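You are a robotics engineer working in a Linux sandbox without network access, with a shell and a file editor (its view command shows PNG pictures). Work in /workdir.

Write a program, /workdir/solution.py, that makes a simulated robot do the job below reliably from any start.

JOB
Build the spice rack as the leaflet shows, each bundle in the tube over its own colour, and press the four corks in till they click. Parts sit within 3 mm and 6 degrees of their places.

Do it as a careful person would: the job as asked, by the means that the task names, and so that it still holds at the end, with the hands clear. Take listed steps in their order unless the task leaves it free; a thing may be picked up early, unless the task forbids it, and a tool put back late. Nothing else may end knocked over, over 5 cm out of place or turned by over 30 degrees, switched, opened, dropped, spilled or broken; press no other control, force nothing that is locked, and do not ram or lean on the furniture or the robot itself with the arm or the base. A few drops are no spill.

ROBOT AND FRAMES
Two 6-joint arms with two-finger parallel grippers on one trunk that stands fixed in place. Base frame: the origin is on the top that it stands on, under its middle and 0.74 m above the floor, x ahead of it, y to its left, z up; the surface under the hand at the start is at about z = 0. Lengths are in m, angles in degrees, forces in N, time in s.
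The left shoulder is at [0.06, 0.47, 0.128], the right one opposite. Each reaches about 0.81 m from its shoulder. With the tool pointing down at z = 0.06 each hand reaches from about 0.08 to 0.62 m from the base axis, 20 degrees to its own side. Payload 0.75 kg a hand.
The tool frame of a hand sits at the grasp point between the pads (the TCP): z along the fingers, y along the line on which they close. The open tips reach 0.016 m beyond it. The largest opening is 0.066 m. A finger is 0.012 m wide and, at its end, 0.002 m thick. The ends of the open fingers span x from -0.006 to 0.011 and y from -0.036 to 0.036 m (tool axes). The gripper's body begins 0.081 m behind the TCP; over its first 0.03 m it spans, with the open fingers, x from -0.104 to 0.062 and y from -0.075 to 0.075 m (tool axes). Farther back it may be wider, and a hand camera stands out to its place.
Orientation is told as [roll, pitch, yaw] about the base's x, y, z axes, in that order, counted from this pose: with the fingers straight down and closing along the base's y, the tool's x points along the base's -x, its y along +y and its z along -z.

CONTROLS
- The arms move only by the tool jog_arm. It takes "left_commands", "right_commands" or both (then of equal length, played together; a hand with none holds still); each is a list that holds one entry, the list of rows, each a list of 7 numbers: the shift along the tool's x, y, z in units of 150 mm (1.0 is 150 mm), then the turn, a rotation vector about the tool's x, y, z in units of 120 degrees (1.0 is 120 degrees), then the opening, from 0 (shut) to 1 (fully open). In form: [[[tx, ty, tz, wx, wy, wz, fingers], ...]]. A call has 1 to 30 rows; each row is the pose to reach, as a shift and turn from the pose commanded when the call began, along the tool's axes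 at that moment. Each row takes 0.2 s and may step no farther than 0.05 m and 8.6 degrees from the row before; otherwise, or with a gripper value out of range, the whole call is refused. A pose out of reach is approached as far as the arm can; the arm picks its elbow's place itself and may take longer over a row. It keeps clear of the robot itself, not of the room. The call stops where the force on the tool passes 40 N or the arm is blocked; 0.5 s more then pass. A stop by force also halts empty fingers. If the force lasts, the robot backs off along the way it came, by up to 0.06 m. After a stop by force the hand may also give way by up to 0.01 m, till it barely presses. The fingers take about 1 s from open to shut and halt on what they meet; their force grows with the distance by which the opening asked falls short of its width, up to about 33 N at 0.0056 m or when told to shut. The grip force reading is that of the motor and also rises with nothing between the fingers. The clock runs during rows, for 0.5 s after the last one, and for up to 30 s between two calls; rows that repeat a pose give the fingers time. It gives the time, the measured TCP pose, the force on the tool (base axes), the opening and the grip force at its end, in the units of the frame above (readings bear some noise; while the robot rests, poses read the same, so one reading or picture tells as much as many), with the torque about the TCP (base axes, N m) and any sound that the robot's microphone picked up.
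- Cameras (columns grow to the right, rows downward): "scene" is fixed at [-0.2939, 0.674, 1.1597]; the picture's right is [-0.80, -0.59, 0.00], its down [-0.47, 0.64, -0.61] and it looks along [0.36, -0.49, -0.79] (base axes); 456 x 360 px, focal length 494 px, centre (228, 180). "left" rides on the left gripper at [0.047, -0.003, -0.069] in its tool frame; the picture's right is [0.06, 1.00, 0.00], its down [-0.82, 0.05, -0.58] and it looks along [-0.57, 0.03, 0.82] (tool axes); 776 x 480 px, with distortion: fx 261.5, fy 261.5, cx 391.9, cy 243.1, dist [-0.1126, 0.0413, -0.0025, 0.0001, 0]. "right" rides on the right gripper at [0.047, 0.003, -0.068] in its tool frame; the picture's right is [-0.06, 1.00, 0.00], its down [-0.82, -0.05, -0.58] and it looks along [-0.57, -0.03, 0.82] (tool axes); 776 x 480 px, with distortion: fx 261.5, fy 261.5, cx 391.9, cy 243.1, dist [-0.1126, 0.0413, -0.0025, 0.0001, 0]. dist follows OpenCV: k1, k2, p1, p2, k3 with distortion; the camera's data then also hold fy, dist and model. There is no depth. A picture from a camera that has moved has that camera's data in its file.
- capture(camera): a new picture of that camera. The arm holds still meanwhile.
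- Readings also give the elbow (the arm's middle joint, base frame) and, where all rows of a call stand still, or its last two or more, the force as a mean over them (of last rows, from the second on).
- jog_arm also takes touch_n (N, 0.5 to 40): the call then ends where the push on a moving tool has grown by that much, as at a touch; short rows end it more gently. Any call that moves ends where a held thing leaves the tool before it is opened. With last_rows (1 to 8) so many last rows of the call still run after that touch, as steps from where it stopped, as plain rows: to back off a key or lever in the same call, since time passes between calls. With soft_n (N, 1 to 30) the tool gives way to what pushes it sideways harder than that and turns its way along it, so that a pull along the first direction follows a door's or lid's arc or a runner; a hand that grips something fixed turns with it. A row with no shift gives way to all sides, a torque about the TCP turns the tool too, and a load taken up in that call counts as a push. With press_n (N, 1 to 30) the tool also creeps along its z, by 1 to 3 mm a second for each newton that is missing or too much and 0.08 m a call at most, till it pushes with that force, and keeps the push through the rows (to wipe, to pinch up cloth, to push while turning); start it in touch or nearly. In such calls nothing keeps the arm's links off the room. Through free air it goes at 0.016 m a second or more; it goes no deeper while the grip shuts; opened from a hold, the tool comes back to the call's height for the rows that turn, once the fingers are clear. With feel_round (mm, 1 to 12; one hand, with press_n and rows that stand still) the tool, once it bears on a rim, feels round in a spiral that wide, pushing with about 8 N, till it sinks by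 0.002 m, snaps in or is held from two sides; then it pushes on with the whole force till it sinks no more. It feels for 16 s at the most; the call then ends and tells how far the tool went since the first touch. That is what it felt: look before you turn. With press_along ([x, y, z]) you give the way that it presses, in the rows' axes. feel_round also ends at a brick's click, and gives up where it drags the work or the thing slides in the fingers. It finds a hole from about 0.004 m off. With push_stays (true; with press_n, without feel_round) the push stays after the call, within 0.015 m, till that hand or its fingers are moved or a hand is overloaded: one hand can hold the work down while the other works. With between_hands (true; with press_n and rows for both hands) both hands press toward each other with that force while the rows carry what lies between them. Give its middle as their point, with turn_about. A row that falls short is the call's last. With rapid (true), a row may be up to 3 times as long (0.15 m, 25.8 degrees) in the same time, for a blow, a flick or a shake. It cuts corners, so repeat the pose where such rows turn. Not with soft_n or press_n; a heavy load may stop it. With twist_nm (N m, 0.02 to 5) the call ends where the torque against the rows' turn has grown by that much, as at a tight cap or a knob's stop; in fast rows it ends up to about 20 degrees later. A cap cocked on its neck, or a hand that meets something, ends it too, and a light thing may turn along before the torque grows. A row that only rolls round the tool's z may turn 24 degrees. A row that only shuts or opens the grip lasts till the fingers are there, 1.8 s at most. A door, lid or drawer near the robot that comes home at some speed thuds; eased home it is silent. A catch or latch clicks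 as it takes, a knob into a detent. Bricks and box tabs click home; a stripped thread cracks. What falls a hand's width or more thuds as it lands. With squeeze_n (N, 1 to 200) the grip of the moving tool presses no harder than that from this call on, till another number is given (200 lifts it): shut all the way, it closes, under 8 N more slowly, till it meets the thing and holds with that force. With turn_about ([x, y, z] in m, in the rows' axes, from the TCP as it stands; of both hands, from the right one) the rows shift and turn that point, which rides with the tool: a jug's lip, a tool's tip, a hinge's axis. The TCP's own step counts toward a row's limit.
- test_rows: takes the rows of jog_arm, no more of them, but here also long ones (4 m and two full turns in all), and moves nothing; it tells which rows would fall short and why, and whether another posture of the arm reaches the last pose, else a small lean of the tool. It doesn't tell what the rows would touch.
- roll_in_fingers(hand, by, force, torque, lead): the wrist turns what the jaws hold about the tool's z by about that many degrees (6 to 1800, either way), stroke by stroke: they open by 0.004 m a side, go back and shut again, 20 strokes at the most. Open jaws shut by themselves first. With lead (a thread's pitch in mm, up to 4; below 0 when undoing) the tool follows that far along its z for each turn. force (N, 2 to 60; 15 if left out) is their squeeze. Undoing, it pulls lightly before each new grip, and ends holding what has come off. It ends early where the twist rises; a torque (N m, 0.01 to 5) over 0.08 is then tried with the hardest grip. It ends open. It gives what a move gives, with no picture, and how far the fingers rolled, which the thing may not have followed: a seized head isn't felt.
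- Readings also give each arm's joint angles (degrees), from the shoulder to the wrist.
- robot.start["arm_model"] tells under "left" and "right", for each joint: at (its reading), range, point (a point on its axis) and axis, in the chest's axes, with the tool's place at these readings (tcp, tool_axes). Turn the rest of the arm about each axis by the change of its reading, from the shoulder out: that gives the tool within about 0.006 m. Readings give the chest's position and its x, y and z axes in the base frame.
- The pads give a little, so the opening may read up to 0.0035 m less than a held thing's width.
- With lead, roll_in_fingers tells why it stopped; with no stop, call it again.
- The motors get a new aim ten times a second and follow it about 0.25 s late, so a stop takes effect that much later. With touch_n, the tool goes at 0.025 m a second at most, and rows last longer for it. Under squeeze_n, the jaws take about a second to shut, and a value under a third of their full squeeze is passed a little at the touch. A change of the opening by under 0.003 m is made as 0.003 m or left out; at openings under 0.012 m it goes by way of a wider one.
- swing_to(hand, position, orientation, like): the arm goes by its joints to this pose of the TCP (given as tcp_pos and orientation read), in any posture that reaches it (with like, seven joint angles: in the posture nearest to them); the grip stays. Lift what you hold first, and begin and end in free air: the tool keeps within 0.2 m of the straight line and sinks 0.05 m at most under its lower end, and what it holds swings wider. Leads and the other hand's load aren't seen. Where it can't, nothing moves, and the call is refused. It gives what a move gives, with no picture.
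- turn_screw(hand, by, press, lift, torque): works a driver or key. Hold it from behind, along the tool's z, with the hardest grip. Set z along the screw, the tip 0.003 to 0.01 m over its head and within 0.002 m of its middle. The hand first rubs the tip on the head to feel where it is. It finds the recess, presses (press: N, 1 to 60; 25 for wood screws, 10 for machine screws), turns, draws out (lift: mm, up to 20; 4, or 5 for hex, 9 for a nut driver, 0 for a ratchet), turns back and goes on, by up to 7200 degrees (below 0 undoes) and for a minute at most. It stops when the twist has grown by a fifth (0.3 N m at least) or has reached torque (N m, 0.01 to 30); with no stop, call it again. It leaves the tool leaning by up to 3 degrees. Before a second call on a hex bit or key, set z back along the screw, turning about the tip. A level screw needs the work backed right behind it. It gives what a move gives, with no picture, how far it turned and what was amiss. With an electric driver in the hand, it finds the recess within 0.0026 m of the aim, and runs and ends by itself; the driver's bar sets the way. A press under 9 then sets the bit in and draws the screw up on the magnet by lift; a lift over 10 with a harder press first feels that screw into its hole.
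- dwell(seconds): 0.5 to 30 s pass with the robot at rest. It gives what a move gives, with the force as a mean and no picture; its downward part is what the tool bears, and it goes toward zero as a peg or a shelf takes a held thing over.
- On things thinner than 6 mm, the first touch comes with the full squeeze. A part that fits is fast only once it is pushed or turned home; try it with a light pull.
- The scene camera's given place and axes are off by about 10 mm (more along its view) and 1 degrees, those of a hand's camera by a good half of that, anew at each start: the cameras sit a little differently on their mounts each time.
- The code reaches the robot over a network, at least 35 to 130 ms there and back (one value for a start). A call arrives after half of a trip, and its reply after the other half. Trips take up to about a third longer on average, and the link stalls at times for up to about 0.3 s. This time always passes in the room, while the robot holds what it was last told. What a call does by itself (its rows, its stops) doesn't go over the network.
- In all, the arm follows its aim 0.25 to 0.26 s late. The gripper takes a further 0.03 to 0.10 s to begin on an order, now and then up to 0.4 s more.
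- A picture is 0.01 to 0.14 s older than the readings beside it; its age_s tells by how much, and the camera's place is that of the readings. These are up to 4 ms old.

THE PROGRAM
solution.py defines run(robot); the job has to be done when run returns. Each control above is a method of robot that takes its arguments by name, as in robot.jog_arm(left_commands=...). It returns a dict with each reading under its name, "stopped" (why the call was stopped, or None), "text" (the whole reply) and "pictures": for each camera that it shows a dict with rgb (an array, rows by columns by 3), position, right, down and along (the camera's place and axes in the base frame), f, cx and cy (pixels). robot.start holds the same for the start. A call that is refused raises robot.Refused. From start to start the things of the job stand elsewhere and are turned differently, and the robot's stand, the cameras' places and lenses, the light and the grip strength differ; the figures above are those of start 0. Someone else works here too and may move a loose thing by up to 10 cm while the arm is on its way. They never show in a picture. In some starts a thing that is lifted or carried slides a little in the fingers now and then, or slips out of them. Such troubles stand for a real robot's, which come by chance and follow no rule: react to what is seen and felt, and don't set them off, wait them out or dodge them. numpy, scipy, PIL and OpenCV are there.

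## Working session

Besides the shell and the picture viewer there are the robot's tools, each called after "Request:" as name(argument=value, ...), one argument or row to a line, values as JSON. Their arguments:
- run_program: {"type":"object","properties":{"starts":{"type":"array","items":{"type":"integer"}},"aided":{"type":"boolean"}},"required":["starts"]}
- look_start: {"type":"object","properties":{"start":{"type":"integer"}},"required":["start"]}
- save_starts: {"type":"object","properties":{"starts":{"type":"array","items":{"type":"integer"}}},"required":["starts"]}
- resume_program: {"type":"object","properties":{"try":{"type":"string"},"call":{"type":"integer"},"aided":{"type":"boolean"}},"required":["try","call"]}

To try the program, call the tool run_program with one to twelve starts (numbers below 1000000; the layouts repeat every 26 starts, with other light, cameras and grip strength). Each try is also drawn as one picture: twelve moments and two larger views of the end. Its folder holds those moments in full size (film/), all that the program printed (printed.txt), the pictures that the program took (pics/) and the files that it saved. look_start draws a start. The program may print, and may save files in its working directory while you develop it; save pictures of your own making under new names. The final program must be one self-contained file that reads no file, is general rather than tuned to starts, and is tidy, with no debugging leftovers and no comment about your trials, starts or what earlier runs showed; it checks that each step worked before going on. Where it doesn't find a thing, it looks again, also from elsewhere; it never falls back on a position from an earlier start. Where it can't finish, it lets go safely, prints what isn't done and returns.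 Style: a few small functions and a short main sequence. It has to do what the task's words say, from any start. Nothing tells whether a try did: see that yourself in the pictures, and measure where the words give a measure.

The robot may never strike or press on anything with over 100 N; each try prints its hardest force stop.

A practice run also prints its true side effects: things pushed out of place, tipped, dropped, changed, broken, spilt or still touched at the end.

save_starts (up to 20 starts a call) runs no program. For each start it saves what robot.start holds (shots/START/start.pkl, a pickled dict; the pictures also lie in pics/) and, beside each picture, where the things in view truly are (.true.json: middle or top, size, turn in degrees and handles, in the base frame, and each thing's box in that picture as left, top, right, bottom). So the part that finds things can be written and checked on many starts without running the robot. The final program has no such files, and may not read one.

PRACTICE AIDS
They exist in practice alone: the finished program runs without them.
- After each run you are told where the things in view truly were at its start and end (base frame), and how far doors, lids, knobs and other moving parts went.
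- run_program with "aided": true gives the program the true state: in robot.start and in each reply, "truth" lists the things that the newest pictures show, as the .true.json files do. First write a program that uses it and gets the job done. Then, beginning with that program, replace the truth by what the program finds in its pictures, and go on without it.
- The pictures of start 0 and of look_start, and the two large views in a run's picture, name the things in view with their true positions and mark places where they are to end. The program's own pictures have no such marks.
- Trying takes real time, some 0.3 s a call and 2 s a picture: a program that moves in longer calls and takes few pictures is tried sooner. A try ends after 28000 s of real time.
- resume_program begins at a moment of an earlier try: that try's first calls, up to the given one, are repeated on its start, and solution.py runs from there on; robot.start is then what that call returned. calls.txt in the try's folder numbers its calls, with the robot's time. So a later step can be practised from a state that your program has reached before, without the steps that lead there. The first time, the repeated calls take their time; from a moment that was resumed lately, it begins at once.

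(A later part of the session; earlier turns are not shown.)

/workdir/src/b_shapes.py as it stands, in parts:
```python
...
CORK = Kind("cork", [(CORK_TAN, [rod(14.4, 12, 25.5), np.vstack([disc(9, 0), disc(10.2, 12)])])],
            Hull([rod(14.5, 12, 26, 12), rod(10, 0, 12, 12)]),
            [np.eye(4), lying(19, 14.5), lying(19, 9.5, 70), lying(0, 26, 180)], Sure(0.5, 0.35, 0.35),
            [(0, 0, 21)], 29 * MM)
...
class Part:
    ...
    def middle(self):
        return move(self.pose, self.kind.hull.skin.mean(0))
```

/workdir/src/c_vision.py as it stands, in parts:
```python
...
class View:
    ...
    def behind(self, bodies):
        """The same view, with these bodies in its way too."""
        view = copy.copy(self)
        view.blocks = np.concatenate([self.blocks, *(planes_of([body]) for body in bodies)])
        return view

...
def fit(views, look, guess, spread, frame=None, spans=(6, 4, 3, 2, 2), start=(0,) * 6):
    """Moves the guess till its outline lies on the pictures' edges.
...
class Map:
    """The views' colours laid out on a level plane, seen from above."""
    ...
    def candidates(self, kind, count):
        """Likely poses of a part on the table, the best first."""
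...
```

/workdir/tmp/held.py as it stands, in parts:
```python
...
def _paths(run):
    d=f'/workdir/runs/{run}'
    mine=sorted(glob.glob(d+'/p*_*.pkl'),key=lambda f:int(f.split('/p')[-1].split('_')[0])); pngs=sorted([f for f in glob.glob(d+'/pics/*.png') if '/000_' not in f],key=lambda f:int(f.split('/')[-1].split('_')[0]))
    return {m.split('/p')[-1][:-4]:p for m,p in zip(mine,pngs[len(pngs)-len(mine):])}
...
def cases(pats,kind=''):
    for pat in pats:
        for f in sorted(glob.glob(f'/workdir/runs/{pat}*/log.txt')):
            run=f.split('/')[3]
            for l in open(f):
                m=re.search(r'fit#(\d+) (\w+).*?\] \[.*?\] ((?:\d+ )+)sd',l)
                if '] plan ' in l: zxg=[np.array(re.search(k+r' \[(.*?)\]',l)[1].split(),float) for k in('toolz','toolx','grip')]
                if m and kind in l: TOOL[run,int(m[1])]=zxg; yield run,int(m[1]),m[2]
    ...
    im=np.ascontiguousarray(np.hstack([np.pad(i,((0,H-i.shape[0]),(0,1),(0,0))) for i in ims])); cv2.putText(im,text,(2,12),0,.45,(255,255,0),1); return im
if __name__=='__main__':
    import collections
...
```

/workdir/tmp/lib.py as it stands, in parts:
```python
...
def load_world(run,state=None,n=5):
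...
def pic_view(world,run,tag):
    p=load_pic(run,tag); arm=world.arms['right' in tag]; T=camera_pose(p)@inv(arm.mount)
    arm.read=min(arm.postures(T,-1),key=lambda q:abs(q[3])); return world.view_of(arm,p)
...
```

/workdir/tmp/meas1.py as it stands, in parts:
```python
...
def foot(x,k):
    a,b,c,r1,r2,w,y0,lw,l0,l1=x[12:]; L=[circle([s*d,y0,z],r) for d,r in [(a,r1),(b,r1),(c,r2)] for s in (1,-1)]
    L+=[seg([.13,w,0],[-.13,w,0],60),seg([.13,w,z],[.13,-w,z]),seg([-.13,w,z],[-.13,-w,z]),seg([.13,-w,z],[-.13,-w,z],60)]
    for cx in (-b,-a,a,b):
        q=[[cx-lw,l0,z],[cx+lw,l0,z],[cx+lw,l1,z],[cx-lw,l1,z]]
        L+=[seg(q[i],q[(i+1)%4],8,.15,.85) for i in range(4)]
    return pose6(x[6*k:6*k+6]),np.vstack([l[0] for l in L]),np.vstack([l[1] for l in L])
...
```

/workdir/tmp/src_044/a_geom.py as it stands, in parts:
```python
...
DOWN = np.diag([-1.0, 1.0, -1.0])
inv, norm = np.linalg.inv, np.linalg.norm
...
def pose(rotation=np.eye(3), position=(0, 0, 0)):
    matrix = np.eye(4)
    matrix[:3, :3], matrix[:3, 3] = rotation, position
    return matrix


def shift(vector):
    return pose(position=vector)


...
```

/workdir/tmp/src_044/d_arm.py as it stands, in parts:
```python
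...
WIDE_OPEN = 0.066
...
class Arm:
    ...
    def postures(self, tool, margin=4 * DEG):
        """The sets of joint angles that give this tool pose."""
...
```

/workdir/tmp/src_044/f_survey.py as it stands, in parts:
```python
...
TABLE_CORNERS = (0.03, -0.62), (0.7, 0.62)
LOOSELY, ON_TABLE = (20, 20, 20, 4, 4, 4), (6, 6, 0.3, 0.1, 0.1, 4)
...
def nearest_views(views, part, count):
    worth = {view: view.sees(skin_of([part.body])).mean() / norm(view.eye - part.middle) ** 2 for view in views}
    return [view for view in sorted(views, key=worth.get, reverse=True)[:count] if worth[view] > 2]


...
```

View /workdir/tmp/m.png

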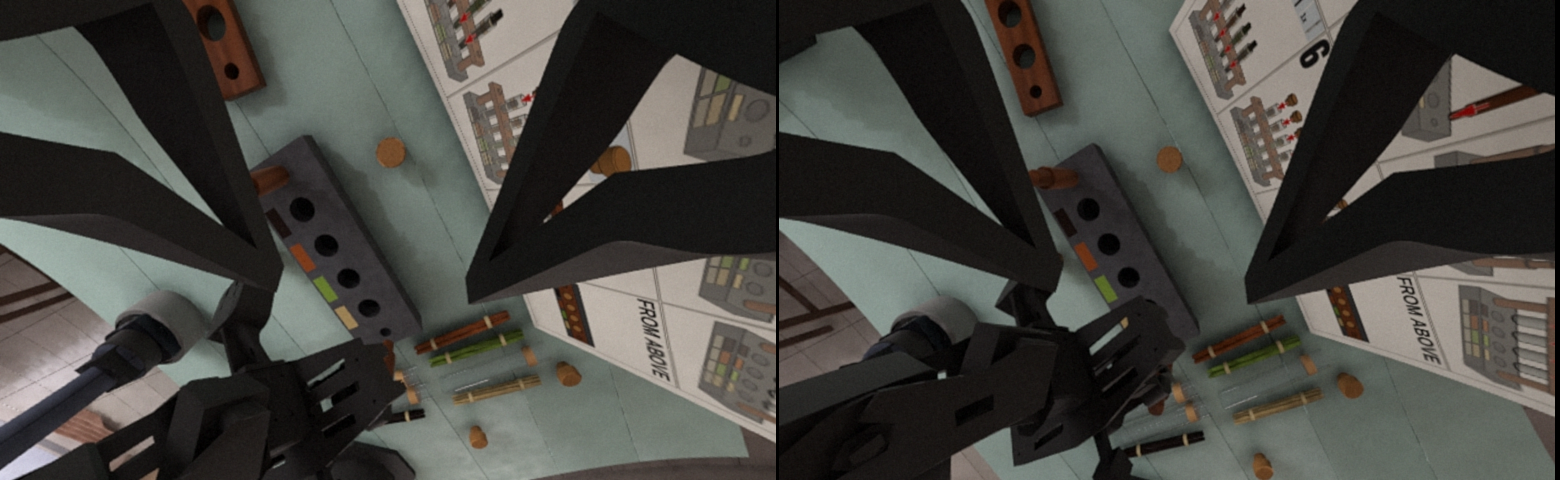

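```bash
cd /workdir/tmp && grep "PUSH\|press\|stopped\|force" ../runs/044_start8/log.txt | sed 's/  */ /g; s/\[ /[/g' | cut -c1-150 | head -60; cat sv.py | head -40
```

```text
[772|1841] press
[778|1852] PUSH l [0. -0. -4.] [-6.56, 8.65, 5.23] tip [-0.4 0.5 -0.4] 
[779|1856] PUSH l [0. -0. -6.] [-1.78, 1.57, 12.35] tip [-0.7 1.3 -0.7] 
[780|1861] PUSH l [0. -0. -8.] [-5.02, 5.64, 12.23] tip [-0.8 0.8 -0.4] 
[781|1865] PUSH l [0. -0. -10.] [1.19, -2.25, 22.14] tip [-0.6 0.6 -0. ] 
[782|1869] PUSH l [0. -0. -12.] [9.03, -13.98, 32.02] tip [-1. 0.5 -0.2] 
[783|1872] PUSH l [0. -0. -14.] [-0.82, -0.4, 25.28] tip [-1. 1. -0.1] 
[784|1875] jog_arm {} (left hand): the force on the tool passed its limit at 40 N (the readings []
[784|1875] PUSH l [0. -0. -16.] None tip [-0.6 0.9 0.8] 
[785|1878] PUSH l [0. 0. 0.] [-0.3, 0.47, -6.39] tip [-0.2 -0.1 2. ] 
[790|1887] PUSH l [0.6 -0.8 -4. ] [-1.38, 1.22, 8.79] tip [-0.1 0.3 -0.5] 
[791|1890] PUSH l [0.9 -1.2 -6. ] [4.82, -7.5, 18.52] tip [0.4 -0.6 -0.4] 
[792|1894] PUSH l [1.2 -1.6 -8. ] [0.26, -1.23, 17.2] tip [-0.1 -0.1 -0.1] 
[793|1897] PUSH l [1.4 -2. -10. ] [-0.53, -0.51, 19.8] tip [-0.3 -0. -0. ] 
[794|1901] PUSH l [1.7 -2.4 -12. ] [2.36, -2.11, 24.22] tip [0.4 0.3 0. ] 
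[795|1906] PUSH l [2. -2.9 -14. ] [-1.79, 2.23, 23.69] tip [-0.3 0.1 -0.1] 
[796|1910] PUSH l [2.3 -3.3 -16. ] [-1.27, 2.47, 26.49] tip [0.5 -0.2 0. ] 
[797|1915] PUSH l [2.6 -3.7 -18. ] [0.21, 0.29, 29.44] tip [0.1 -0. -0.7] CLICK
[798|1919] PUSH l [0. 0. 0.] [-7.52, 8.53, -6.45] tip [-0. 0.2 1.7] CLICK
[799|1920] press
[803|1929] PUSH l [0. -0. -4.] [-0.55, 0.93, 8.59] tip [-1.2 1.9 -0.7] 
[804|1933] PUSH l [0. -0. -6.] [0.64, -0.83, 13.98] tip [-0.2 0.4 -0.4] 
[805|1937] PUSH l [0. -0. -8.] [-0.4, 0.7, 16.34] tip [-0.5 1.2 -0.6] 
[806|1941] PUSH l [0. -0. -10.] [-0.02, 1.01, 18.7] tip [0. 0.3 -0. ] 
[807|1945] PUSH l [0. -0. -12.] [-1.69, 3.49, 21.66] tip [-0.9 2.1 -0.2] 
[808|1949] jog_arm {} (left hand): the force on the tool passed its limit at 40 N (the readings []
[808|1949] PUSH l [0. -0. -14.] [11.72, -15.0, 36.1] tip [-1.2 2.2 0.9] 
[809|1953] PUSH l [0. 0. 0.] [-1.69, 2.48, -7.55] tip [-0.4 -0.1 1.8] 
[815|1967] PUSH l [0.6 -0.8 -4. ] [3.74, -5.77, 15.42] tip [0.2 -0.4 0.1] 
[816|1971] PUSH l [0.8 -1.2 -6. ] [1.27, -0.55, 14.39] tip [0. 0.4 -0.5] 
[817|1976] PUSH l [1.1 -1.7 -8. ] [4.21, -5.68, 20.37] tip [0.4 0.1 -0.1] 
[818|1980] PUSH l [1.4 -2.1 -10. ] [1.81, -1.72, 21.78] tip [0.2 0.3 -0.1] 
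[819|1984] PUSH l [1.7 -2.5 -12. ] [0.01, -0.61, 22.74] tip [-0.2 0.1 -0. ] 
[820|1989] PUSH l [1.9 -2.9 -14. ] [6.23, -10.05, 32.19] tip [-0.1 -0.1 0. ] 
[821|1993] PUSH l [2.2 -3.3 -16. ] [0.13, -1.04, 28.99] tip [-0.2 0.4 -0.1] 
[822|1996] PUSH l [2.5 -3.7 -18. ] [1.85, -3.38, 32.92] tip [-0.3 0.2 -0.3] 
[823|2000] jog_arm {} (left hand): the force on the tool passed its limit at 40 N (the readings ['heard: snap']
[823|2000] PUSH l [2.8 -4.2 -20. ] None tip [-0.2 0.1 0.2] CLICK
[824|2004] PUSH l [0. 0. 0.] [0.44, -1.43, -5.08] tip [-0. -0.1 1.4] CLICK
[825|2005] press
[831|2018] PUSH r [0. 0. -4.] [6.16, 8.0, 17.51] tip [0.3 -0.2 -0.2] 
[832|2022] PUSH r [0. 0. -6.] [-2.65, -3.9, 12.02] tip [-0.9 -0.7 -0.2] 
[833|2028] PUSH r [0. 0. -8.] [2.88, 4.51, 20.49] tip [-0.4 -0.4 -0.1] 
[834|2032] PUSH r [0. 0. -10.] [-2.3, -2.24, 17.43] tip [-1.5 -0.8 -0.5] CLICK
[835|2037] PUSH r [0. 0. 0.] [-3.7, -6.04, -3.43] tip [-0.3 -0.4 0.5] CLICK
[836|2041] press
[840|2051] PUSH r [0. 0. -4.] [4.24, 5.43, 15.96] tip [-0.1 -0. -0.3] 
[841|2055] PUSH r [0. 0. -6.] [1.69, 0.8, 14.67] tip [-0.1 -1.2 -0.6] CLICK
[842|2058] PUSH r [0. 0. 0.] [-9.94, -10.34, -7.91] tip [0.5 -1.6 0.7] CLICK
from lib import *
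NAME={'post':'rack post','rail':'rack rail','tube':'spice tube','cork':'tube cork'}
kinds=[k for k,_ in KIT if k.name in sys.argv[1:] or len(sys.argv)==1]
for name,st,F,cal,LOG,d in datasets():
    V=[view(l).behind([(FOOT.hull,F)]) for l in LOG if l['tag']=='survey']
    T={(t['name'],tuple(t['centre'])) for l in LOG if l['tag']=='survey' for t in l['truth']}
    chart=Map(V,.012,*TABLE_CORNERS); s=name[4:]+' '
    for kind,count in KIT:
        if kind in kinds:
            s+='\n  '+kind.name[:4]+' '
            for m,g in chart.candidates(kind,count+2):
                p=Part(kind,g); near=nearest_views(V,p,2)
                if not near: continue
                f=fit(near,kind.look,g,ON_TABLE,shift(p.middle)); p.pose=f.pose
                e=min([(p.middle-d-c)[:2]*1000 for n,c in T if n==NAME.get(kind.name,kind.name)],key=norm)
                s+=f"[{m:.2f} {f.score:.2f} "+(f"{e[0]:.0f},{e[1]:.0f}] " if norm(e)<15 else 'X] ')
        find(chart,V,kind,count,[Part(FOOT,F)])
    print(s.replace('\n',' ') if len(kinds)==1 else s)
```

```bash
cd /workdir/tmp && cat > sv2.py <<'E'
from held import *
def surveys(pats,first=True):
    for pat in pats:
        for f in sorted(glob.glob(f'/workdir/runs/{pat}*/log.txt')):
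            run=f.split('/')[3]; a=None
            for l in open(f):
                if l.endswith('] survey\n'): a=int(l[1:].split('|')[0])
                elif a and re.search(r'\] (\w{4}-?\d+,-?\d+\S* ?)+$',l):
                    b=int(l[1:].split('|')[0]); tags=[t for t in _paths(run) if a<int(t.split('_')[0])<=b]
                    if glob.glob(f'/workdir/runs/{run}/state_{b}_*'):
                        w=load_world(run+'/',b) if 0 else _lw(run,b); w.unseen=[1] if first else []
                        for arm in w.arms: arm.width=WIDE_OPEN
                        vs=[]
                        for t in tags:
                            arm=w.arms['right' in t]; o=arm.partner; o.read=o.postures(pose(DOWN,(.25,np.sign(o.shoulder[1])*.4,.25)))[0]
                            vs.append(pic_view(w,run,t))
                        yield run,b,w,vs
                    a=None
                    if first: break
def _lw(run,b):
    g=glob.glob; glob.glob=lambda p:g(p.replace(run+'*',run))
    try: return load_world(run,b)
    finally: glob.glob=g
if __name__=='__main__':
    for run,b,w,vs in surveys(sys.argv[1:]):
        vs=[v.behind([w.foot.body]) for v in vs]; chart=Map(vs,.012,*TABLE_CORNERS); R=[]
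        for m,g in chart.candidates(CORK,44):
            p=Part(CORK,g); near=nearest_views(vs,p,2)
            if near:
                f=fit(near,CORK.look,g,ON_TABLE,shift(p.middle)); p.pose=f.pose; R.append((p.middle,g[2,2],m,f.score,norm(near[0].eye-p.middle)))
        print(run)
        for c in [p for p in w.parts if p.kind is CORK]:
            print('  ',(c.middle[:2]*1000).round(),*[f'[{r[1]:.1f} m{r[2]:.2f} s{r[3]:.2f}]' for r in sorted(R,key=lambda r:-r[1]) if norm(r[0]-c.middle)<.02])
E
python sv2.py 044_start4 044_start6 044_start9 044_start7 044_start11
```

```text
Traceback (most recent call last):
  File "/workdir/tmp/sv2.py", line 25, in <module>
    for run,b,w,vs in surveys(sys.argv[1:]):
                      ~~~~~~~^^^^^^^^^^^^^^
  File "/workdir/tmp/sv2.py", line 9, in surveys
    b=int(l[1:].split('|')[0]); tags=[t for t in _paths(run) if a<int(t.split('_')[0])<=b]
                                                 ^^^^^^
NameError: name '_paths' is not defined. Did you mean: 'pats'?
```

```bash
cd /workdir/tmp && sed -i 's/^from held import \*/from held import *\nfrom held import _paths/' sv2.py && python sv2.py 044_start4 044_start6 044_start9 044_start7 044_start11
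```

```text
044_start4
   [ 387. -505.] [1.0 m0.75 s0.92] [0.3 m0.75 s0.59] [0.3 m0.71 s0.37] [0.0 m0.73 s0.40] [-1.0 m0.75 s0.37]
   [ 222. -222.] [1.0 m0.73 s0.82] [0.3 m0.62 s0.49] [0.0 m0.70 s0.22] [-1.0 m0.73 s0.57]
   [ 599. -414.] [1.0 m0.69 s0.82] [0.3 m0.67 s0.87] [0.0 m0.67 s0.52] [-1.0 m0.69 s0.52]
   [289. 372.] [1.0 m0.81 s0.86] [0.3 m0.69 s0.52] [0.0 m0.75 s0.45] [-1.0 m0.81 s0.47]
044_start6
   [355.  90.] [1.0 m0.86 s1.00] [0.3 m0.73 s0.55] [0.0 m0.76 s0.34] [-1.0 m0.86 s0.49]
   [284. 272.] [1.0 m0.86 s0.89] [0.3 m0.74 s0.24] [0.0 m0.77 s0.28] [-1.0 m0.86 s0.48]
   [ 578. -420.] [1.0 m0.68 s0.81] [0.3 m0.69 s0.77] [0.0 m0.64 s0.60] [-1.0 m0.68 s0.55]
   [ 403. -449.] [1.0 m0.82 s0.75] [0.3 m0.75 s0.43] [0.0 m0.75 s0.38] [-1.0 m0.82 s0.64]
044_start9
   [ 358. -340.] [1.0 m0.83 s0.89] [0.3 m0.71 s0.55] [0.0 m0.75 s0.43] [-1.0 m0.83 s0.61]
   [ 581. -243.] [1.0 m0.55 s0.57] [0.3 m0.59 s0.63] [0.0 m0.57 s0.43] [-1.0 m0.55 s0.64]
   [399.   5.] [1.0 m0.72 s0.66] [0.3 m0.61 s0.26] [0.0 m0.70 s0.33] [-1.0 m0.72 s0.49]
   [324. 238.] [1.0 m0.72 s0.56] [0.3 m0.61 s0.28] [0.0 m0.70 s0.35] [-1.0 m0.72 s0.49]
044_start7
   [412. 224.] [1.0 m0.72 s1.00] [0.3 m0.61 s0.27] [0.0 m0.70 s0.27] [-1.0 m0.72 s0.40]
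   [ 321. -482.] [1.0 m0.84 s0.94] [0.3 m0.75 s0.47] [0.0 m0.75 s0.46] [-1.0 m0.84 s0.88]
   [250. 250.] [1.0 m0.61 s0.81] [0.3 m0.61 s0.48] [0.0 m0.65 s0.35] [-1.0 m0.61 s0.38]
   [ 581. -284.] [1.0 m0.81 s0.87] [0.3 m0.75 s0.65] [0.0 m0.76 s0.51] [-1.0 m0.81 s0.74]
044_start11
   [ 364. -409.] [1.0 m0.78 s0.86] [0.3 m0.68 s0.45] [0.0 m0.74 s0.35] [-1.0 m0.78 s0.34]
   [253. 202.] [1.0 m0.72 s0.94] [0.3 m0.61 s0.56] [0.0 m0.68 s0.42] [-1.0 m0.72 s0.58]
   [ 583. -273.] [1.0 m0.81 s0.99] [0.3 m0.75 s0.63] [0.0 m0.74 s0.45] [-1.0 m0.81 s0.68]
   [481.  23.] [1.0 m0.71 s0.81] [0.3 m0.73 s0.85] [0.0 m0.68 s0.54] [-1.0 m0.71 s0.67]
```

```bash
cd /workdir/tmp && python - <<'E'
import re,glob,numpy as np
np.set_printoptions(precision=1,suppress=True,linewidth=170)
for f in sorted(glob.glob('../runs/04[04]*/log.txt')):
    L=[l for l in open(f) if 'view' not in l]; E={'l':[],'r':[]}; P=[]
    for l,n in zip(L,L[1:]):
        m=re.search(r'glide (\w) z\S+ err \[(.*?)\]',l)
        if m and 'PECK' in n and 'dip' not in n: E[m[1]].append(np.array(m[2].split(),float))
        if 'PECK' in l and 'dip' not in l: P.append(float(l.replace(']','').split()[-1]))
    A=np.array(E['l']+E['r']); print(f[8:19],'z',np.sort(A[:,2])[[0,1,len(A)//2,-2,-1]],'xy',np.percentile(np.hypot(A[:,0],A[:,1]),[50,90,100]),'depth',np.sort(P)[::2].round().astype(int))
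E
```

```text
040_start0/ z [-2.3 -2.  -0.5  1.2  1.5] xy [0.4 1.  1.3] depth [-10  -9  -8  -8  -7  -7  -6  -6  -5  -3  -2   0   1]
040_start1/ z [-1.6 -1.6 -0.2  1.   1.6] xy [0.6 0.9 1.3] depth [-8 -7 -6 -6 -6 -5 -5 -4 -3 -2 -2 -1  0  0  0  1]
040_start2/ z [-1.  -0.6 -0.6 -0.6 -0.1] xy [0.9 0.9 0.9] depth [-7 -5]
040_start3/ z [-2.  -1.6  0.4  1.6  1.8] xy [0.7 1.1 1.9] depth [-8 -8 -8 -7 -6 -5 -5 -5 -4 -3 -2 -1 -1  3  4]
044_start10 z [-1.6 -1.5 -0.1  2.1  5.6] xy [0.4 0.9 0.9] depth [-10  -8  -7  -6  -6]
044_start11 z [-2.2 -1.5 -0.2  1.2  2.3] xy [0.5 1.  1.5] depth [-8 -7 -6 -6 -5 -5 -5 -5 -4 -3 -2  0  1]
044_start4/ z [-2.  -1.9  0.   1.9  3.4] xy [0.6 1.3 1.5] depth [-10  -8  -8  -7  -7  -6  -6  -6  -4  -1   1]
044_start5/ z [-2.2 -1.4  0.1  1.1  1.7] xy [0.5 1.1 1.9] depth [-10  -7  -7  -6  -6  -5  -5  -4  -3  -2  -1  -1   0]
044_start6/ z [-1.6 -1.1 -0.1  1.3  1.8] xy [0.5 0.9 1.6] depth [-8 -7 -6 -5 -5 -4 -4 -3  0]
044_start7/ z [-2.1 -1.9 -0.1  2.9  3.4] xy [0.7 1.  1.1] depth [-9 -7 -6 -5 -5 -5 -5 -4 -2 -1  0  0  0]
044_start8/ z [-2.1 -2.1 -0.1  1.3  2. ] xy [0.5 1.1 1.4] depth [-9 -7 -7 -6 -6 -5 -4 -3 -2 -2 -2 -1  0  0  0  1  2]
044_start9/ z [-0.7 -0.6 -0.2  0.2  1.9] xy [0.4 0.7 0.9] depth [-8 -7 -7 -6 -5 -5 -4 -3]
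```

```bash
cd /workdir; wc -l src/*.py dbg/*.py; cat src/a_geom.py src/b_shapes.py
```

```text
  142 src/a_geom.py
  107 src/b_shapes.py
  227 src/c_vision.py
  223 src/d_arm.py
  101 src/e_world.py
  185 src/f_survey.py
  157 src/g_plan.py
  290 src/h_work.py
   83 src/i_job.py
   15 dbg/bands.py
   20 dbg/cal.py
   22 dbg/cal2.py
   18 dbg/cork.py
   33 dbg/feel.py
  109 dbg/log.py
    1 dbg/n1.py
    1 dbg/n10.py
    1 dbg/n2.py
    1 dbg/n4.py
   27 dbg/peck.py
   12 dbg/probe.py
    7 dbg/resume.py
   16 dbg/selfc.py
   19 dbg/stiff.py
   13 dbg/wander.py
 1830 total
"""Builds the spice rack: posts, rail, tubes, bundles, corks.

Both arms are first calibrated on the rack's foot. Each part is then found in the hand cameras,
picked up, measured in the grip by the other hand's camera, eased into its place and checked.
Poses are 4x4 matrices in the base frame, in metres; the shapes are written in millimetres.
"""
import contextlib
import copy
import itertools
from collections import namedtuple
from dataclasses import dataclass, replace

import cv2
import numpy as np
from scipy.ndimage import uniform_filter1d
from scipy.optimize import least_squares, linear_sum_assignment
from scipy.spatial import ConvexHull
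from scipy.spatial.transform import Rotation

X, Y, Z = np.eye(3)
DEG, MM = np.pi / 180, 1e-3
DOWN = np.diag([-1.0, 1.0, -1.0])
inv, norm = np.linalg.inv, np.linalg.norm


class Trouble(Exception):
    """A step did not work out."""


class Lost(Trouble):
    """The part is not in the fingers any more."""


# ---------------------------------------------------------------- poses and solids

def rot(vector):
    return cv2.Rodrigues(np.array(vector, float))[0]


def rotvec(matrix):
    return Rotation.from_matrix(matrix[:3, :3]).as_rotvec()


def pose(rotation=np.eye(3), position=(0, 0, 0)):
    matrix = np.eye(4)
    matrix[:3, :3], matrix[:3, 3] = rotation, position
    return matrix


def shift(vector):
    return pose(position=vector)


def twist(six):
    return pose(rot(six[3:]), six[:3])


def flat(x, y, yaw):
    return pose(rot(Z * yaw), (x, y, 0))


def move(matrix, points):
    return np.asarray(points) @ matrix[:3, :3].T + matrix[:3, 3]


def unit(vector):
    return vector / (norm(vector, axis=-1, keepdims=True) + 1e-12)


def bearing(vector):
    return np.arctan2(vector[1], vector[0])


def blend(start, end, share):
    """The pose that lies this share of the way from start to end."""
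    turned = rot(rotvec(end @ inv(start)) * share) @ start[:3, :3]
    return pose(turned, start[:3, 3] + (end - start)[:3, 3] * share)


def leaning(azimuth, tilt, roll=0.0):
    """Tool axes with the fingers leaning out of the vertical toward the azimuth."""
    return rot(Z * azimuth) @ rot(-Y * tilt) @ DOWN @ rot(Z * roll)


def disc(radius, z, x=0, corners=24):
    angle = np.arange(corners) * 2 * np.pi / corners
    radius = radius * (1 + 3.3 / corners ** 2)
    return np.c_[x + radius * np.cos(angle), radius * np.sin(angle), np.full(corners, z)] * MM


def rod(radius, z0, z1, corners=24):
    return np.vstack([disc(radius, z0, 0, corners), disc(radius, z1, 0, corners)])


def rect(xs, ys, z):
    return np.array([[xs[i], ys[j], z] for i, j in ((0, 0), (1, 0), (1, 1), (0, 1))]) * MM


def box(xs, ys, zs):
    return np.vstack([rect(xs, ys, z) for z in zs])


class Hull:
    """Convex pieces, each spanned by two rings of corners: their planes and points on them."""

    def __init__(self, pieces, spacing=10):
        self.planes = np.array([self.faces(piece) for piece in pieces])
        self.skin = np.vstack([self.dots(piece, spacing * MM) for piece in pieces])

    @staticmethod
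    def faces(piece):
        planes = np.unique(ConvexHull(piece).equations.round(6), axis=0)
        return np.resize(planes, (14, 4))

    @staticmethod
    def dots(piece, spacing):
        def line(a, b, **options):
            return np.linspace(a, b, int(norm(b - a, axis=-1).max() / spacing) + 2, **options)

        low, high = np.split(piece, 2)
        rings = [*line(low, high), *((end + end.mean(0)) / 2 for end in (low, high))]
        points = np.vstack([line(a, b)[1:] for ring in rings
                            for a, b in zip(ring, np.roll(ring, 1, 0))])
        return points[np.unique((points / spacing * 1.5).round(), axis=0, return_index=True)[1]]


def planes_of(bodies):
    return np.concatenate([hull.planes @ inv(where) for hull, where in bodies])


def skin_of(bodies):
    return np.vstack([move(where, hull.skin) for hull, where in bodies])


def heights(planes, points):
    """How far each point lies outside each plane: pieces by planes by points."""
    points = np.c_[points, np.ones(len(points))].astype(np.float32)
    return (planes.reshape(-1, 4).astype(np.float32) @ points.T).reshape(len(planes), 14, -1)


def gap(bodies, planes):
    return float(heights(planes, skin_of(bodies)).max(1).min())


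# ---------------------------------------------------------------- what the parts look like

# A paint is a colour relative to the table top's, as log red/green, log blue/green, log
# brightness and thin-line darkness, and the change of colour to expect on entering its edge.
Paint = namedtuple("Paint", "mean spread edge")
DARKER, REDDER, YELLOWER, HAZY, OWN = (-0.6, -0.6, -0.6), (1.4, -1.4, 0), (0.6, 0.6, -1.2), "hazy", "own"
BASALT = Paint((0.15, 0.10, -0.8, 0), (0.09, 0.07, 0.7, 9), None)
PIT = Paint((0.15, 0.08, -2.5, 0), (0.4, 0.4, 1.1, 9), DARKER)
LABEL = Paint((0.3, -0.6, -0.4, 0), (0.9, 0.45, 1.0, 9), None)
BORE = Paint(None, None, DARKER)
WOOD = Paint((0.70, -0.45, -1.0, 0), (0.2, 0.35, 0.8, 9), REDDER)
CORK_TAN = Paint((0.50, -0.44, -0.5, 0), (0.11, 0.17, 0.6, 9), REDDER)
BAND_TAN = Paint((0.39, -0.29, -0.3, 0), (0.12, 0.17, 0.6, 9), REDDER)
GLASS = Paint((0.03, 0.0, -0.2, 0.07), (0.08, 0.07, 0.7, 0.055), HAZY)
PAPER = Paint((0.15, 0.01, 0.25, 0), (0.08, 0.08, 0.45, 9), None)
BARE = Paint((0, 0, -0.1, 0), (0.06, 0.07, 0.7, 9), None)
SPICES = {
    "vanilla": Paint((0.33, -0.03, -1.7, 0), (0.2, 0.2, 0.8, 9), DARKER),
    "cinnamon": Paint((0.73, -0.52, -1.0, 0), (0.25, 0.4, 0.9, 9), REDDER),
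    "lemongrass": Paint((-0.07, -0.78, -0.7, 0), (0.17, 0.42, 0.9, 9), YELLOWER),
    "vetiver": Paint((0.28, -0.34, -0.35, 0), (0.09, 0.15, 0.8, 9), YELLOWER),
}

SOCKETS, POST_HOLES = (-69, -23, 23, 69), (-110, 110)
LABELS = [rect((x - 17, x + 17), (-39, -25), 33) for x in SOCKETS]

# What counts as seeing a part: the least match of its colours from above, and the least fit of
# its outline from afar and from nearby.
Sure = namedtuple("Sure", "match afar nearby")


# look: painted pieces, the foremost first; rests: the ways it may lie on the table; holds: the
# points to take it by; width: across the fingers; reversible: either end may lead.
@dataclass(eq=False)
class Kind:
    name: str
    look: list
    hull: Hull
    rests: list
    sure: Sure
    holds: list = ()
    width: float = 0
    reversible: bool = False


def lying(anchor, height, tipped=90):
    return pose(rot(Y * tipped * DEG), np.array([-anchor, 0, height]) * MM)


def holes(socket, post, z):
    return [disc(socket, z, x) for x in SOCKETS] + [disc(post, z, x) for x in POST_HOLES]


FOOT = Kind("foot", [(PIT, holes(13.4, 7.2, 33)), (LABEL, LABELS),
                     (BASALT, [box((-130, 130), (-42, 42), (3, 33))])],
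            Hull([box((-130, 130), (-42, 42), (0, 33))]), [np.eye(4)], Sure(0.15, 0.65, 0.45))
BOARD = np.vstack([rect((0, 1), (-210, 210), 5), rect((149, 150), (-210, 210), 266)])
LEAFLET = Kind("leaflet", [(PAPER, [BOARD])],
               Hull([np.vstack([rect((-6, 190), (-213, 213), 0), rect((145, 160), (-213, 213), 270)])]),
               [np.eye(4)], Sure(0.15, 0.5, 0.5))
LEAFLET_EDGE = replace(LEAFLET, look=[(PAPER, [rect((0, 16), (-210, 210), 0)]),
                                      (BARE, [rect((-20, -2), (-210, 210), 0)])])
RAIL = Kind("rail", [(BORE, holes(13.7, 7.5, 15)), (WOOD, [box((-130, 130), (-23, 23), (0, 15))])],
            Hull([box((-130, 130), (-23, 23), (0, 15))]), [np.eye(4)], Sure(0.42, 0.5, 0.35),
            [(x, 0, 7.5) for x in (0, -7, 7)], 46 * MM, True)
POST = Kind("post", [(WOOD, [rod(10.4, 20, 80), rod(6.9, 0, 100)])],
            Hull([rod(10.5, 20, 80, 12), rod(7, 0, 100, 12)]), [lying(50, 10.5)], Sure(0.42, 0.5, 0.3),
            [(0, 0, 62), (0, 0, 69)], 21 * MM, True)
TUBE = Kind("tube", [(BAND_TAN, [rod(13.3, 128, 140)]), (GLASS, [rod(13, 2, 160)])],
            Hull([rod(13, 0, 160, 12)]), [lying(134, 13)], Sure(0.21, 0.05, 0.17),
            [(0, 0, 118), (0, 0, 146)], 26 * MM)
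CORK = Kind("cork", [(CORK_TAN, [rod(14.4, 12, 25.5), np.vstack([disc(9, 0), disc(10.2, 12)])])],
            Hull([rod(14.5, 12, 26, 12), rod(10, 0, 12, 12)]),
            [np.eye(4), lying(19, 14.5), lying(19, 9.5, 70), lying(0, 26, 180)], Sure(0.5, 0.35, 0.35),
            [(0, 0, 21)], 29 * MM)
BUNDLES = {name: Kind(name + " bundle", [(paint, [rod(7, 0, 136)])], Hull([rod(8, 0, 136, 12)]),
                      [lying(68, 8)], Sure(0.35, 0.2, 0.2), [(0, 0, 122)], 16 * MM, True)
           for name, paint in SPICES.items()}
SITE = Kind("rack", [], Hull([box((-130, 130), (-23, 23), (0, 108)), box((-84, 84), (-15, 15), (0, 187))]), [], None)
KIT = [(RAIL, 1), (POST, 2), (CORK, 4), *((kind, 1) for kind in BUNDLES.values()), (TUBE, 4)]

FINGER = Hull([np.vstack([rect((-6, 6), (0, 2), 16), rect((-38, 38), (0, 26), -50)]),
               box((-35, 35), (0, 26), (-76, -50))], 7)
HAND = Hull([box((-38, 32), (-77, 77), (-103, -73)), box((30, 64), (-18, 18), (-120, -62)),
             box((-110, -30), (-27, 27), (-135, -86)), rod(38, -235, -100, 8)], 18)
FOREARM = Hull([rod(38, -30, 270, 8)], 35)
ARM_BASE = Hull([rod(114, -128, -56, 12), rod(72, -70, 114, 12)], 50)
TRUNK = Hull([rod(55, 0, 70, 12), rod(35, 70, 900, 12)], 200)
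UNSEEN = Hull([box((0, 900), (-900, 900), (0, 35)),
               np.vstack([rect((470, 900), (-400, 400), 0), rect((620, 900), (-400, 400), 270)])], 2000)
TABLE = Hull([box((-2000, 2000), (-2000, 2000), (-500, 0))], 4000)


class Part:
    def __init__(self, kind, where, home=False):
        self.kind, self.pose, self.home = kind, where, home
        self.clicked = self.doubted = False

    @property
    def body(self):
        return self.kind.hull, self.pose

    @property
    def middle(self):
        return move(self.pose, self.kind.hull.skin.mean(0))
```

```bash
cd /workdir; cat src/c_vision.py
```

```text
# ---------------------------------------------------------------- seeing

def remap(image, pixels):
    pixels = pixels.astype(np.float32)
    return cv2.remap(image, pixels[..., 0], pixels[..., 1], cv2.INTER_LINEAR,
                     borderMode=cv2.BORDER_REPLICATE)


class View:
    """A hand camera's picture, the camera's pose, and the planes of what blocks its sight."""

    def __init__(self, picture, camera, blocks, table_colour=None):
        self.camera, self.eye, self.blocks = camera, camera[:3, 3], blocks
        self.focal = np.array([picture["f"], picture["fy"]])
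        self.centre, self.lens = np.array([picture["cx"], picture["cy"]]), picture["dist"]
        self.rgb = cv2.GaussianBlur(picture["rgb"].astype(np.float32), (0, 0), 0.7) + 6
        self.table_colour = self.commonest() if table_colour is None else table_colour
        self.rgb *= 130 / self.table_colour

    def commonest(self):
        """The table's colour: the commonest among the bright spots where the table is."""
        spots = np.mgrid[0.08:0.55:0.01, -0.5:0.5:0.01, 0:1].reshape(3, -1).T
        colours = remap(self.rgb, self.pixel(spots[self.sees(spots)])[None])[0]
        colours = colours[colours[:, 1] > np.percentile(colours[:, 1], 30)]
        redness = colours[:, 0] / colours[:, 1]
        return np.median(colours[redness < np.percentile(redness, 20) + 0.03], 0)

    def behind(self, bodies):
        """The same view, with these bodies in its way too."""
        view = copy.copy(self)
        view.blocks = np.concatenate([self.blocks, *(planes_of([body]) for body in bodies)])
        return view

    def pixel(self, points):
        local = (points - self.eye) @ self.camera[:3, :3]
        x, y = (local[..., i] / np.maximum(local[..., 2], 1e-3) for i in (0, 1))
        k1, k2, p1, p2, _ = self.lens
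        r = np.minimum(x * x + y * y, 4)
        scale = 1 + r * (k1 + r * k2)
        return np.stack([x * scale + 2 * p1 * x * y + p2 * (r + 2 * x * x),
                         y * scale + 2 * p2 * x * y + p1 * (r + 2 * y * y)], -1) * self.focal + self.centre

    def sees(self, points):
        inside = (abs(self.pixel(points) - self.centre) < self.centre - 12).all(1)
        return inside & in_sight(self.eye, points, self.blocks)

    def contour(self, piece):
        """Points along a convex piece's silhouette, their pixels and outward normals."""
        local = (piece - self.eye) @ self.camera[:3, :3]
        depth = np.maximum(local[:, 2:], 0.012)
        flatly = local[:, :2] / depth
        order = cv2.convexHull(flatly.astype(np.float32), returnPoints=False)[:, 0]
        order = np.r_[order, order[0]]
        run = np.r_[0, np.cumsum(norm(np.diff(flatly[order], axis=0), axis=1))]
        count = int(np.clip(run[-1] * self.focal[0] / 2.5, 8, 500))
        at = np.interp((np.arange(count) + 0.5) * run[-1] / count, run, np.arange(len(run)))
        a, b, share = order[at.astype(int)], order[at.astype(int) + 1], (at % 1)[:, None]
        wa, wb = (1 - share) / depth[a], share / depth[b]
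        points = (piece[a] * wa + piece[b] * wb) / (wa + wb)
        pixels = self.pixel(points)
        along = self.pixel(points + 1e-3 * (piece[b] - piece[a])) - pixels
        return points, pixels, unit(along[:, ::-1] * (1, -1))

    def outline(self, look, where):
        """The visible edges of a part at this pose, piece by piece."""
        def free(mask, pixels):
            return remap(mask, pixels[None])[0] < 128

        cover, edges = np.zeros(self.rgb.shape[:2], np.uint8), []
        for paint, pieces in look:
            contours, before = [self.contour(move(where, piece)) for piece in pieces], cover.copy()
            for _, pixels, _ in contours:
                cv2.fillPoly(cover, [np.clip(pixels * 8, -1e5, 1e5).astype(np.int32)], 255, shift=3)
            for points, pixels, normals in contours:
                ok = free(cover, pixels + 2 * normals) & free(before, pixels - 2 * normals)
                ok &= self.sees(points)
                if ok.sum() > 2:
                    edges.append((paint, points[ok], pixels[ok], normals[ok]))
        return edges

    def strength(self, paint, pixels, normals, offsets, scale):
        """How well the paint's edge shows at these offsets along the normals. scale: pixels per mm."""
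        def colour(extra):
            return remap(self.rgb, pixels[:, None] + (offsets + extra)[..., None] * normals[:, None])

        step = colour(-1) - colour(1)
        if paint.edge == HAZY:
            beside, outer, inner, within = (colour(mm * scale).mean(2) for mm in (1.2, -0.7, -3.3, -5.2))
            lines = np.minimum(beside, within) - (outer + inner) / 2
            haze = (step * np.clip((115 - colour(1.5)) / 60, -1, 1)).mean(2)
            return uniform_filter1d(4.5 * np.clip(lines, -3, 6) + 3 * np.clip(haze, -3, 8), 11, axis=0)
        if paint.edge == OWN:
            inner, outer = (likeness(colour_logs(colour(extra)), paint) for extra in (-2.5, 2.5))
            return uniform_filter1d(norm(step, axis=2) * np.clip(3 * (inner - outer), 0, 1), 3, axis=0)
        return uniform_filter1d(norm(step, axis=2) if paint.edge is None else step @ paint.edge, 3, axis=0)

    def edges(self, look, where, span):
        """Rows of: outline point, its pixel shift per metre, offset to the edge found, weight."""
        rows, offsets = [np.zeros((0, 8))], np.arange(-span, span + 0.1, 0.5)
        for paint, points, pixels, normals in self.outline(look, where):
            nudged = self.pixel(points[:, None] + 1e-5 * np.eye(3)) - pixels[:, None]
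            slope = (nudged * normals[:, None]).sum(2) / 1e-5
            strength = self.strength(paint, pixels, normals, offsets, norm(slope, axis=1)[:, None] * MM)
            best = (strength * np.exp(-0.5 * (offsets / span) ** 2)).argmax(1).clip(1, len(offsets) - 2)
            a, b, c = (strength[np.arange(len(best)), best + i] for i in (-1, 0, 1))
            offset = offsets[best] + 0.25 * np.clip((a - c) / np.minimum(a - 2 * b + c, -1e-6), -2, 2)
            rows.append(np.c_[points, slope, offset, np.clip(b / 12 - 0.3, 0, 1)])
        return np.vstack(rows)


def in_frame(camera, points):
    local = move(inv(camera), points)
    return (abs(local[:, :2]) < local[:, 2:] * (1.3, 0.85)).all(1)


def in_sight(eye, points, planes):
    """Which of the points no convex piece hides from the eye."""
    start, end = heights(planes, eye[None]), heights(planes, points)
    near = ~((start > 0) & (end > 0)).any(1).all(1) & (start > 0).any((1, 2))
    start, end = start[near], end[near]
    crossing = start / np.where(start == end, 1e-9, start - end)
    enter = np.where(start > 0, np.where(end > 0, 2, crossing), 0).max(1)
    leave = np.where((start <= 0) & (end > 0), crossing, 1).min(1)
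    return (enter >= leave).all(0)


Fit = namedtuple("Fit", "pose score cover")


def fit(views, look, guess, spread, frame=None, spans=(6, 4, 3, 2, 2), start=(0,) * 6):
    """Moves the guess till its outline lies on the pictures' edges.

    spread: the expected error in mm and degrees, along and about the axes of the frame.
    The score is the share of the outline that found its edge."""
    frame = shift(guess[:3, 3]) if frame is None else frame
    prior = np.diag(1 / (np.array(spread) * np.repeat([MM, DEG], 3)) ** 2)
    error = np.array(start, float)
    for span in spans:
        where = frame @ twist(error) @ inv(frame) @ guess
        rows = np.vstack([view.edges(look, where, span) for view in views])
        slope = rows[:, 3:6] @ frame[:3, :3]
        slope = np.c_[slope, np.cross(move(inv(frame), rows[:, :3]) - error[:3], slope)]
        wanted = rows[:, 6] + slope @ error
        for tolerance in np.geomspace(span, max(span / 5, 0.4), 6):
            weight = rows[:, 7] / (1 + ((wanted - slope @ error) / tolerance) ** 2) ** 2
            stiffness = slope.T @ (slope * weight[:, None]) + prior
            error = np.linalg.solve(stiffness, slope.T @ (weight * wanted))
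    score = (rows[:, 7] * (abs(wanted - slope @ error) < 0.9)).sum() / max(len(rows), 30)
    return Fit(frame @ twist(error) @ inv(frame) @ guess, score, inv(stiffness))


CELL = 0.002


class Map:
    """The views' colours laid out on a level plane, seen from above."""

    def __init__(self, views, height, low, high):
        self.low = np.array(low[:2])
        xs, ys = (np.arange(a, b, CELL) for a, b in zip(low[:2], high[:2]))
        spots = np.stack(np.meshgrid(xs, ys, [height]), -1)[:, :, 0]
        total, weights = 0, 1e-12
        for view in views:
            coarse = spots[::3, ::3]
            seen = view.sees(coarse.reshape(-1, 3)).reshape(coarse.shape[:2])
            seen = seen.repeat(3, 0).repeat(3, 1)[:len(ys), :len(xs)]
            ray = view.eye - spots
            weight = seen * (ray[..., 2] / norm(ray, axis=2)) ** 12 / ray[..., 2] ** 2
            total = total + weight[..., None] * remap(colour_measures(view.rgb), view.pixel(spots))
            weights = weights + weight
        self.colours, self.seen = total / weights[..., None], (weights > 1e-3).astype(np.float32)

    def erase(self, part):
        corners = (skin_of([part.body])[:, :2] - self.low) / CELL
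        cv2.fillConvexPoly(self.seen, cv2.convexHull(corners.round().astype(np.int32)), 0)

    def matches(self, look, rest):
        """For each cell the best match of the part's top view, and the turn that gives it."""
        painted = [None if paint.mean is None else likeness(self.colours, paint) * self.seen
                   for paint, _ in look]
        radius = max(norm(move(rest, piece)[:, :2], axis=1).max() for _, pieces in look for piece in pieces)
        size, best, turns = int(radius / CELL) + 5, np.full(self.seen.shape, -1.0), np.zeros(self.seen.shape)
        for yaw in np.arange(0, 2 * np.pi, max(3 * DEG, 0.005 / radius)):
            cover, scores = np.zeros((2 * size + 1,) * 2, np.uint8), []
            for (paint, pieces), image in zip(look, painted):
                inside = top_view(paint, [move(flat(0, 0, yaw) @ rest, piece) for piece in pieces], size)
                inside, cover = inside & ~cover, cover | inside
                if image is not None:
                    rim = cv2.dilate(inside, np.ones((5, 5))) & ~inside
                    stencil = inside / inside.sum() - rim / rim.sum()
                    scores.append(cv2.filter2D(image, -1, stencil, borderType=cv2.BORDER_CONSTANT))
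            score = np.maximum(scores, 0).prod(0) ** (1 / len(scores))
            turns[score > best], best = yaw, np.maximum(best, score)
        return best, turns

    def candidates(self, kind, count):
        """Likely poses of a part on the table, the best first."""
        found = []
        for rest in kind.rests:
            best, turns = self.matches(kind.look, rest)
            rows, columns = np.nonzero((best == cv2.dilate(best, np.ones((11, 11)))) & (best > kind.sure.match))
            found += [(best[r, c], flat(*(self.low + CELL * np.array([c, r])), turns[r, c]) @ rest)
                      for r, c in zip(rows, columns)]
        return sorted(found, key=lambda item: -item[0])[:count]


def colour_logs(rgb):
    return np.log(rgb / 130) @ np.array([[1, 0, 1 / 3], [-1, -1, 1 / 3], [0, 1, 1 / 3]], np.float32)


def colour_measures(rgb):
    logs = colour_logs(rgb)
    return np.dstack([logs, cv2.morphologyEx(logs[..., 2], cv2.MORPH_BLACKHAT, np.ones((5, 5)))])


def likeness(colours, paint):
    count = colours.shape[-1]
    return (1 / (1 + (((colours - paint.mean[:count]) / paint.spread[:count]) ** 2).sum(-1) ** 2)).astype(np.float32)


def top_view(paint, pieces, size):
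    mask = np.zeros((2 * size + 1,) * 2, np.uint8)
    for piece in pieces:
        cv2.fillConvexPoly(mask, cv2.convexHull(((piece[:, :2] / CELL + size) * 8).astype(np.int32)), 1, shift=3)
    return mask & ~cv2.erode(mask, np.ones((3, 3)), iterations=2) if paint.edge == HAZY else mask
```

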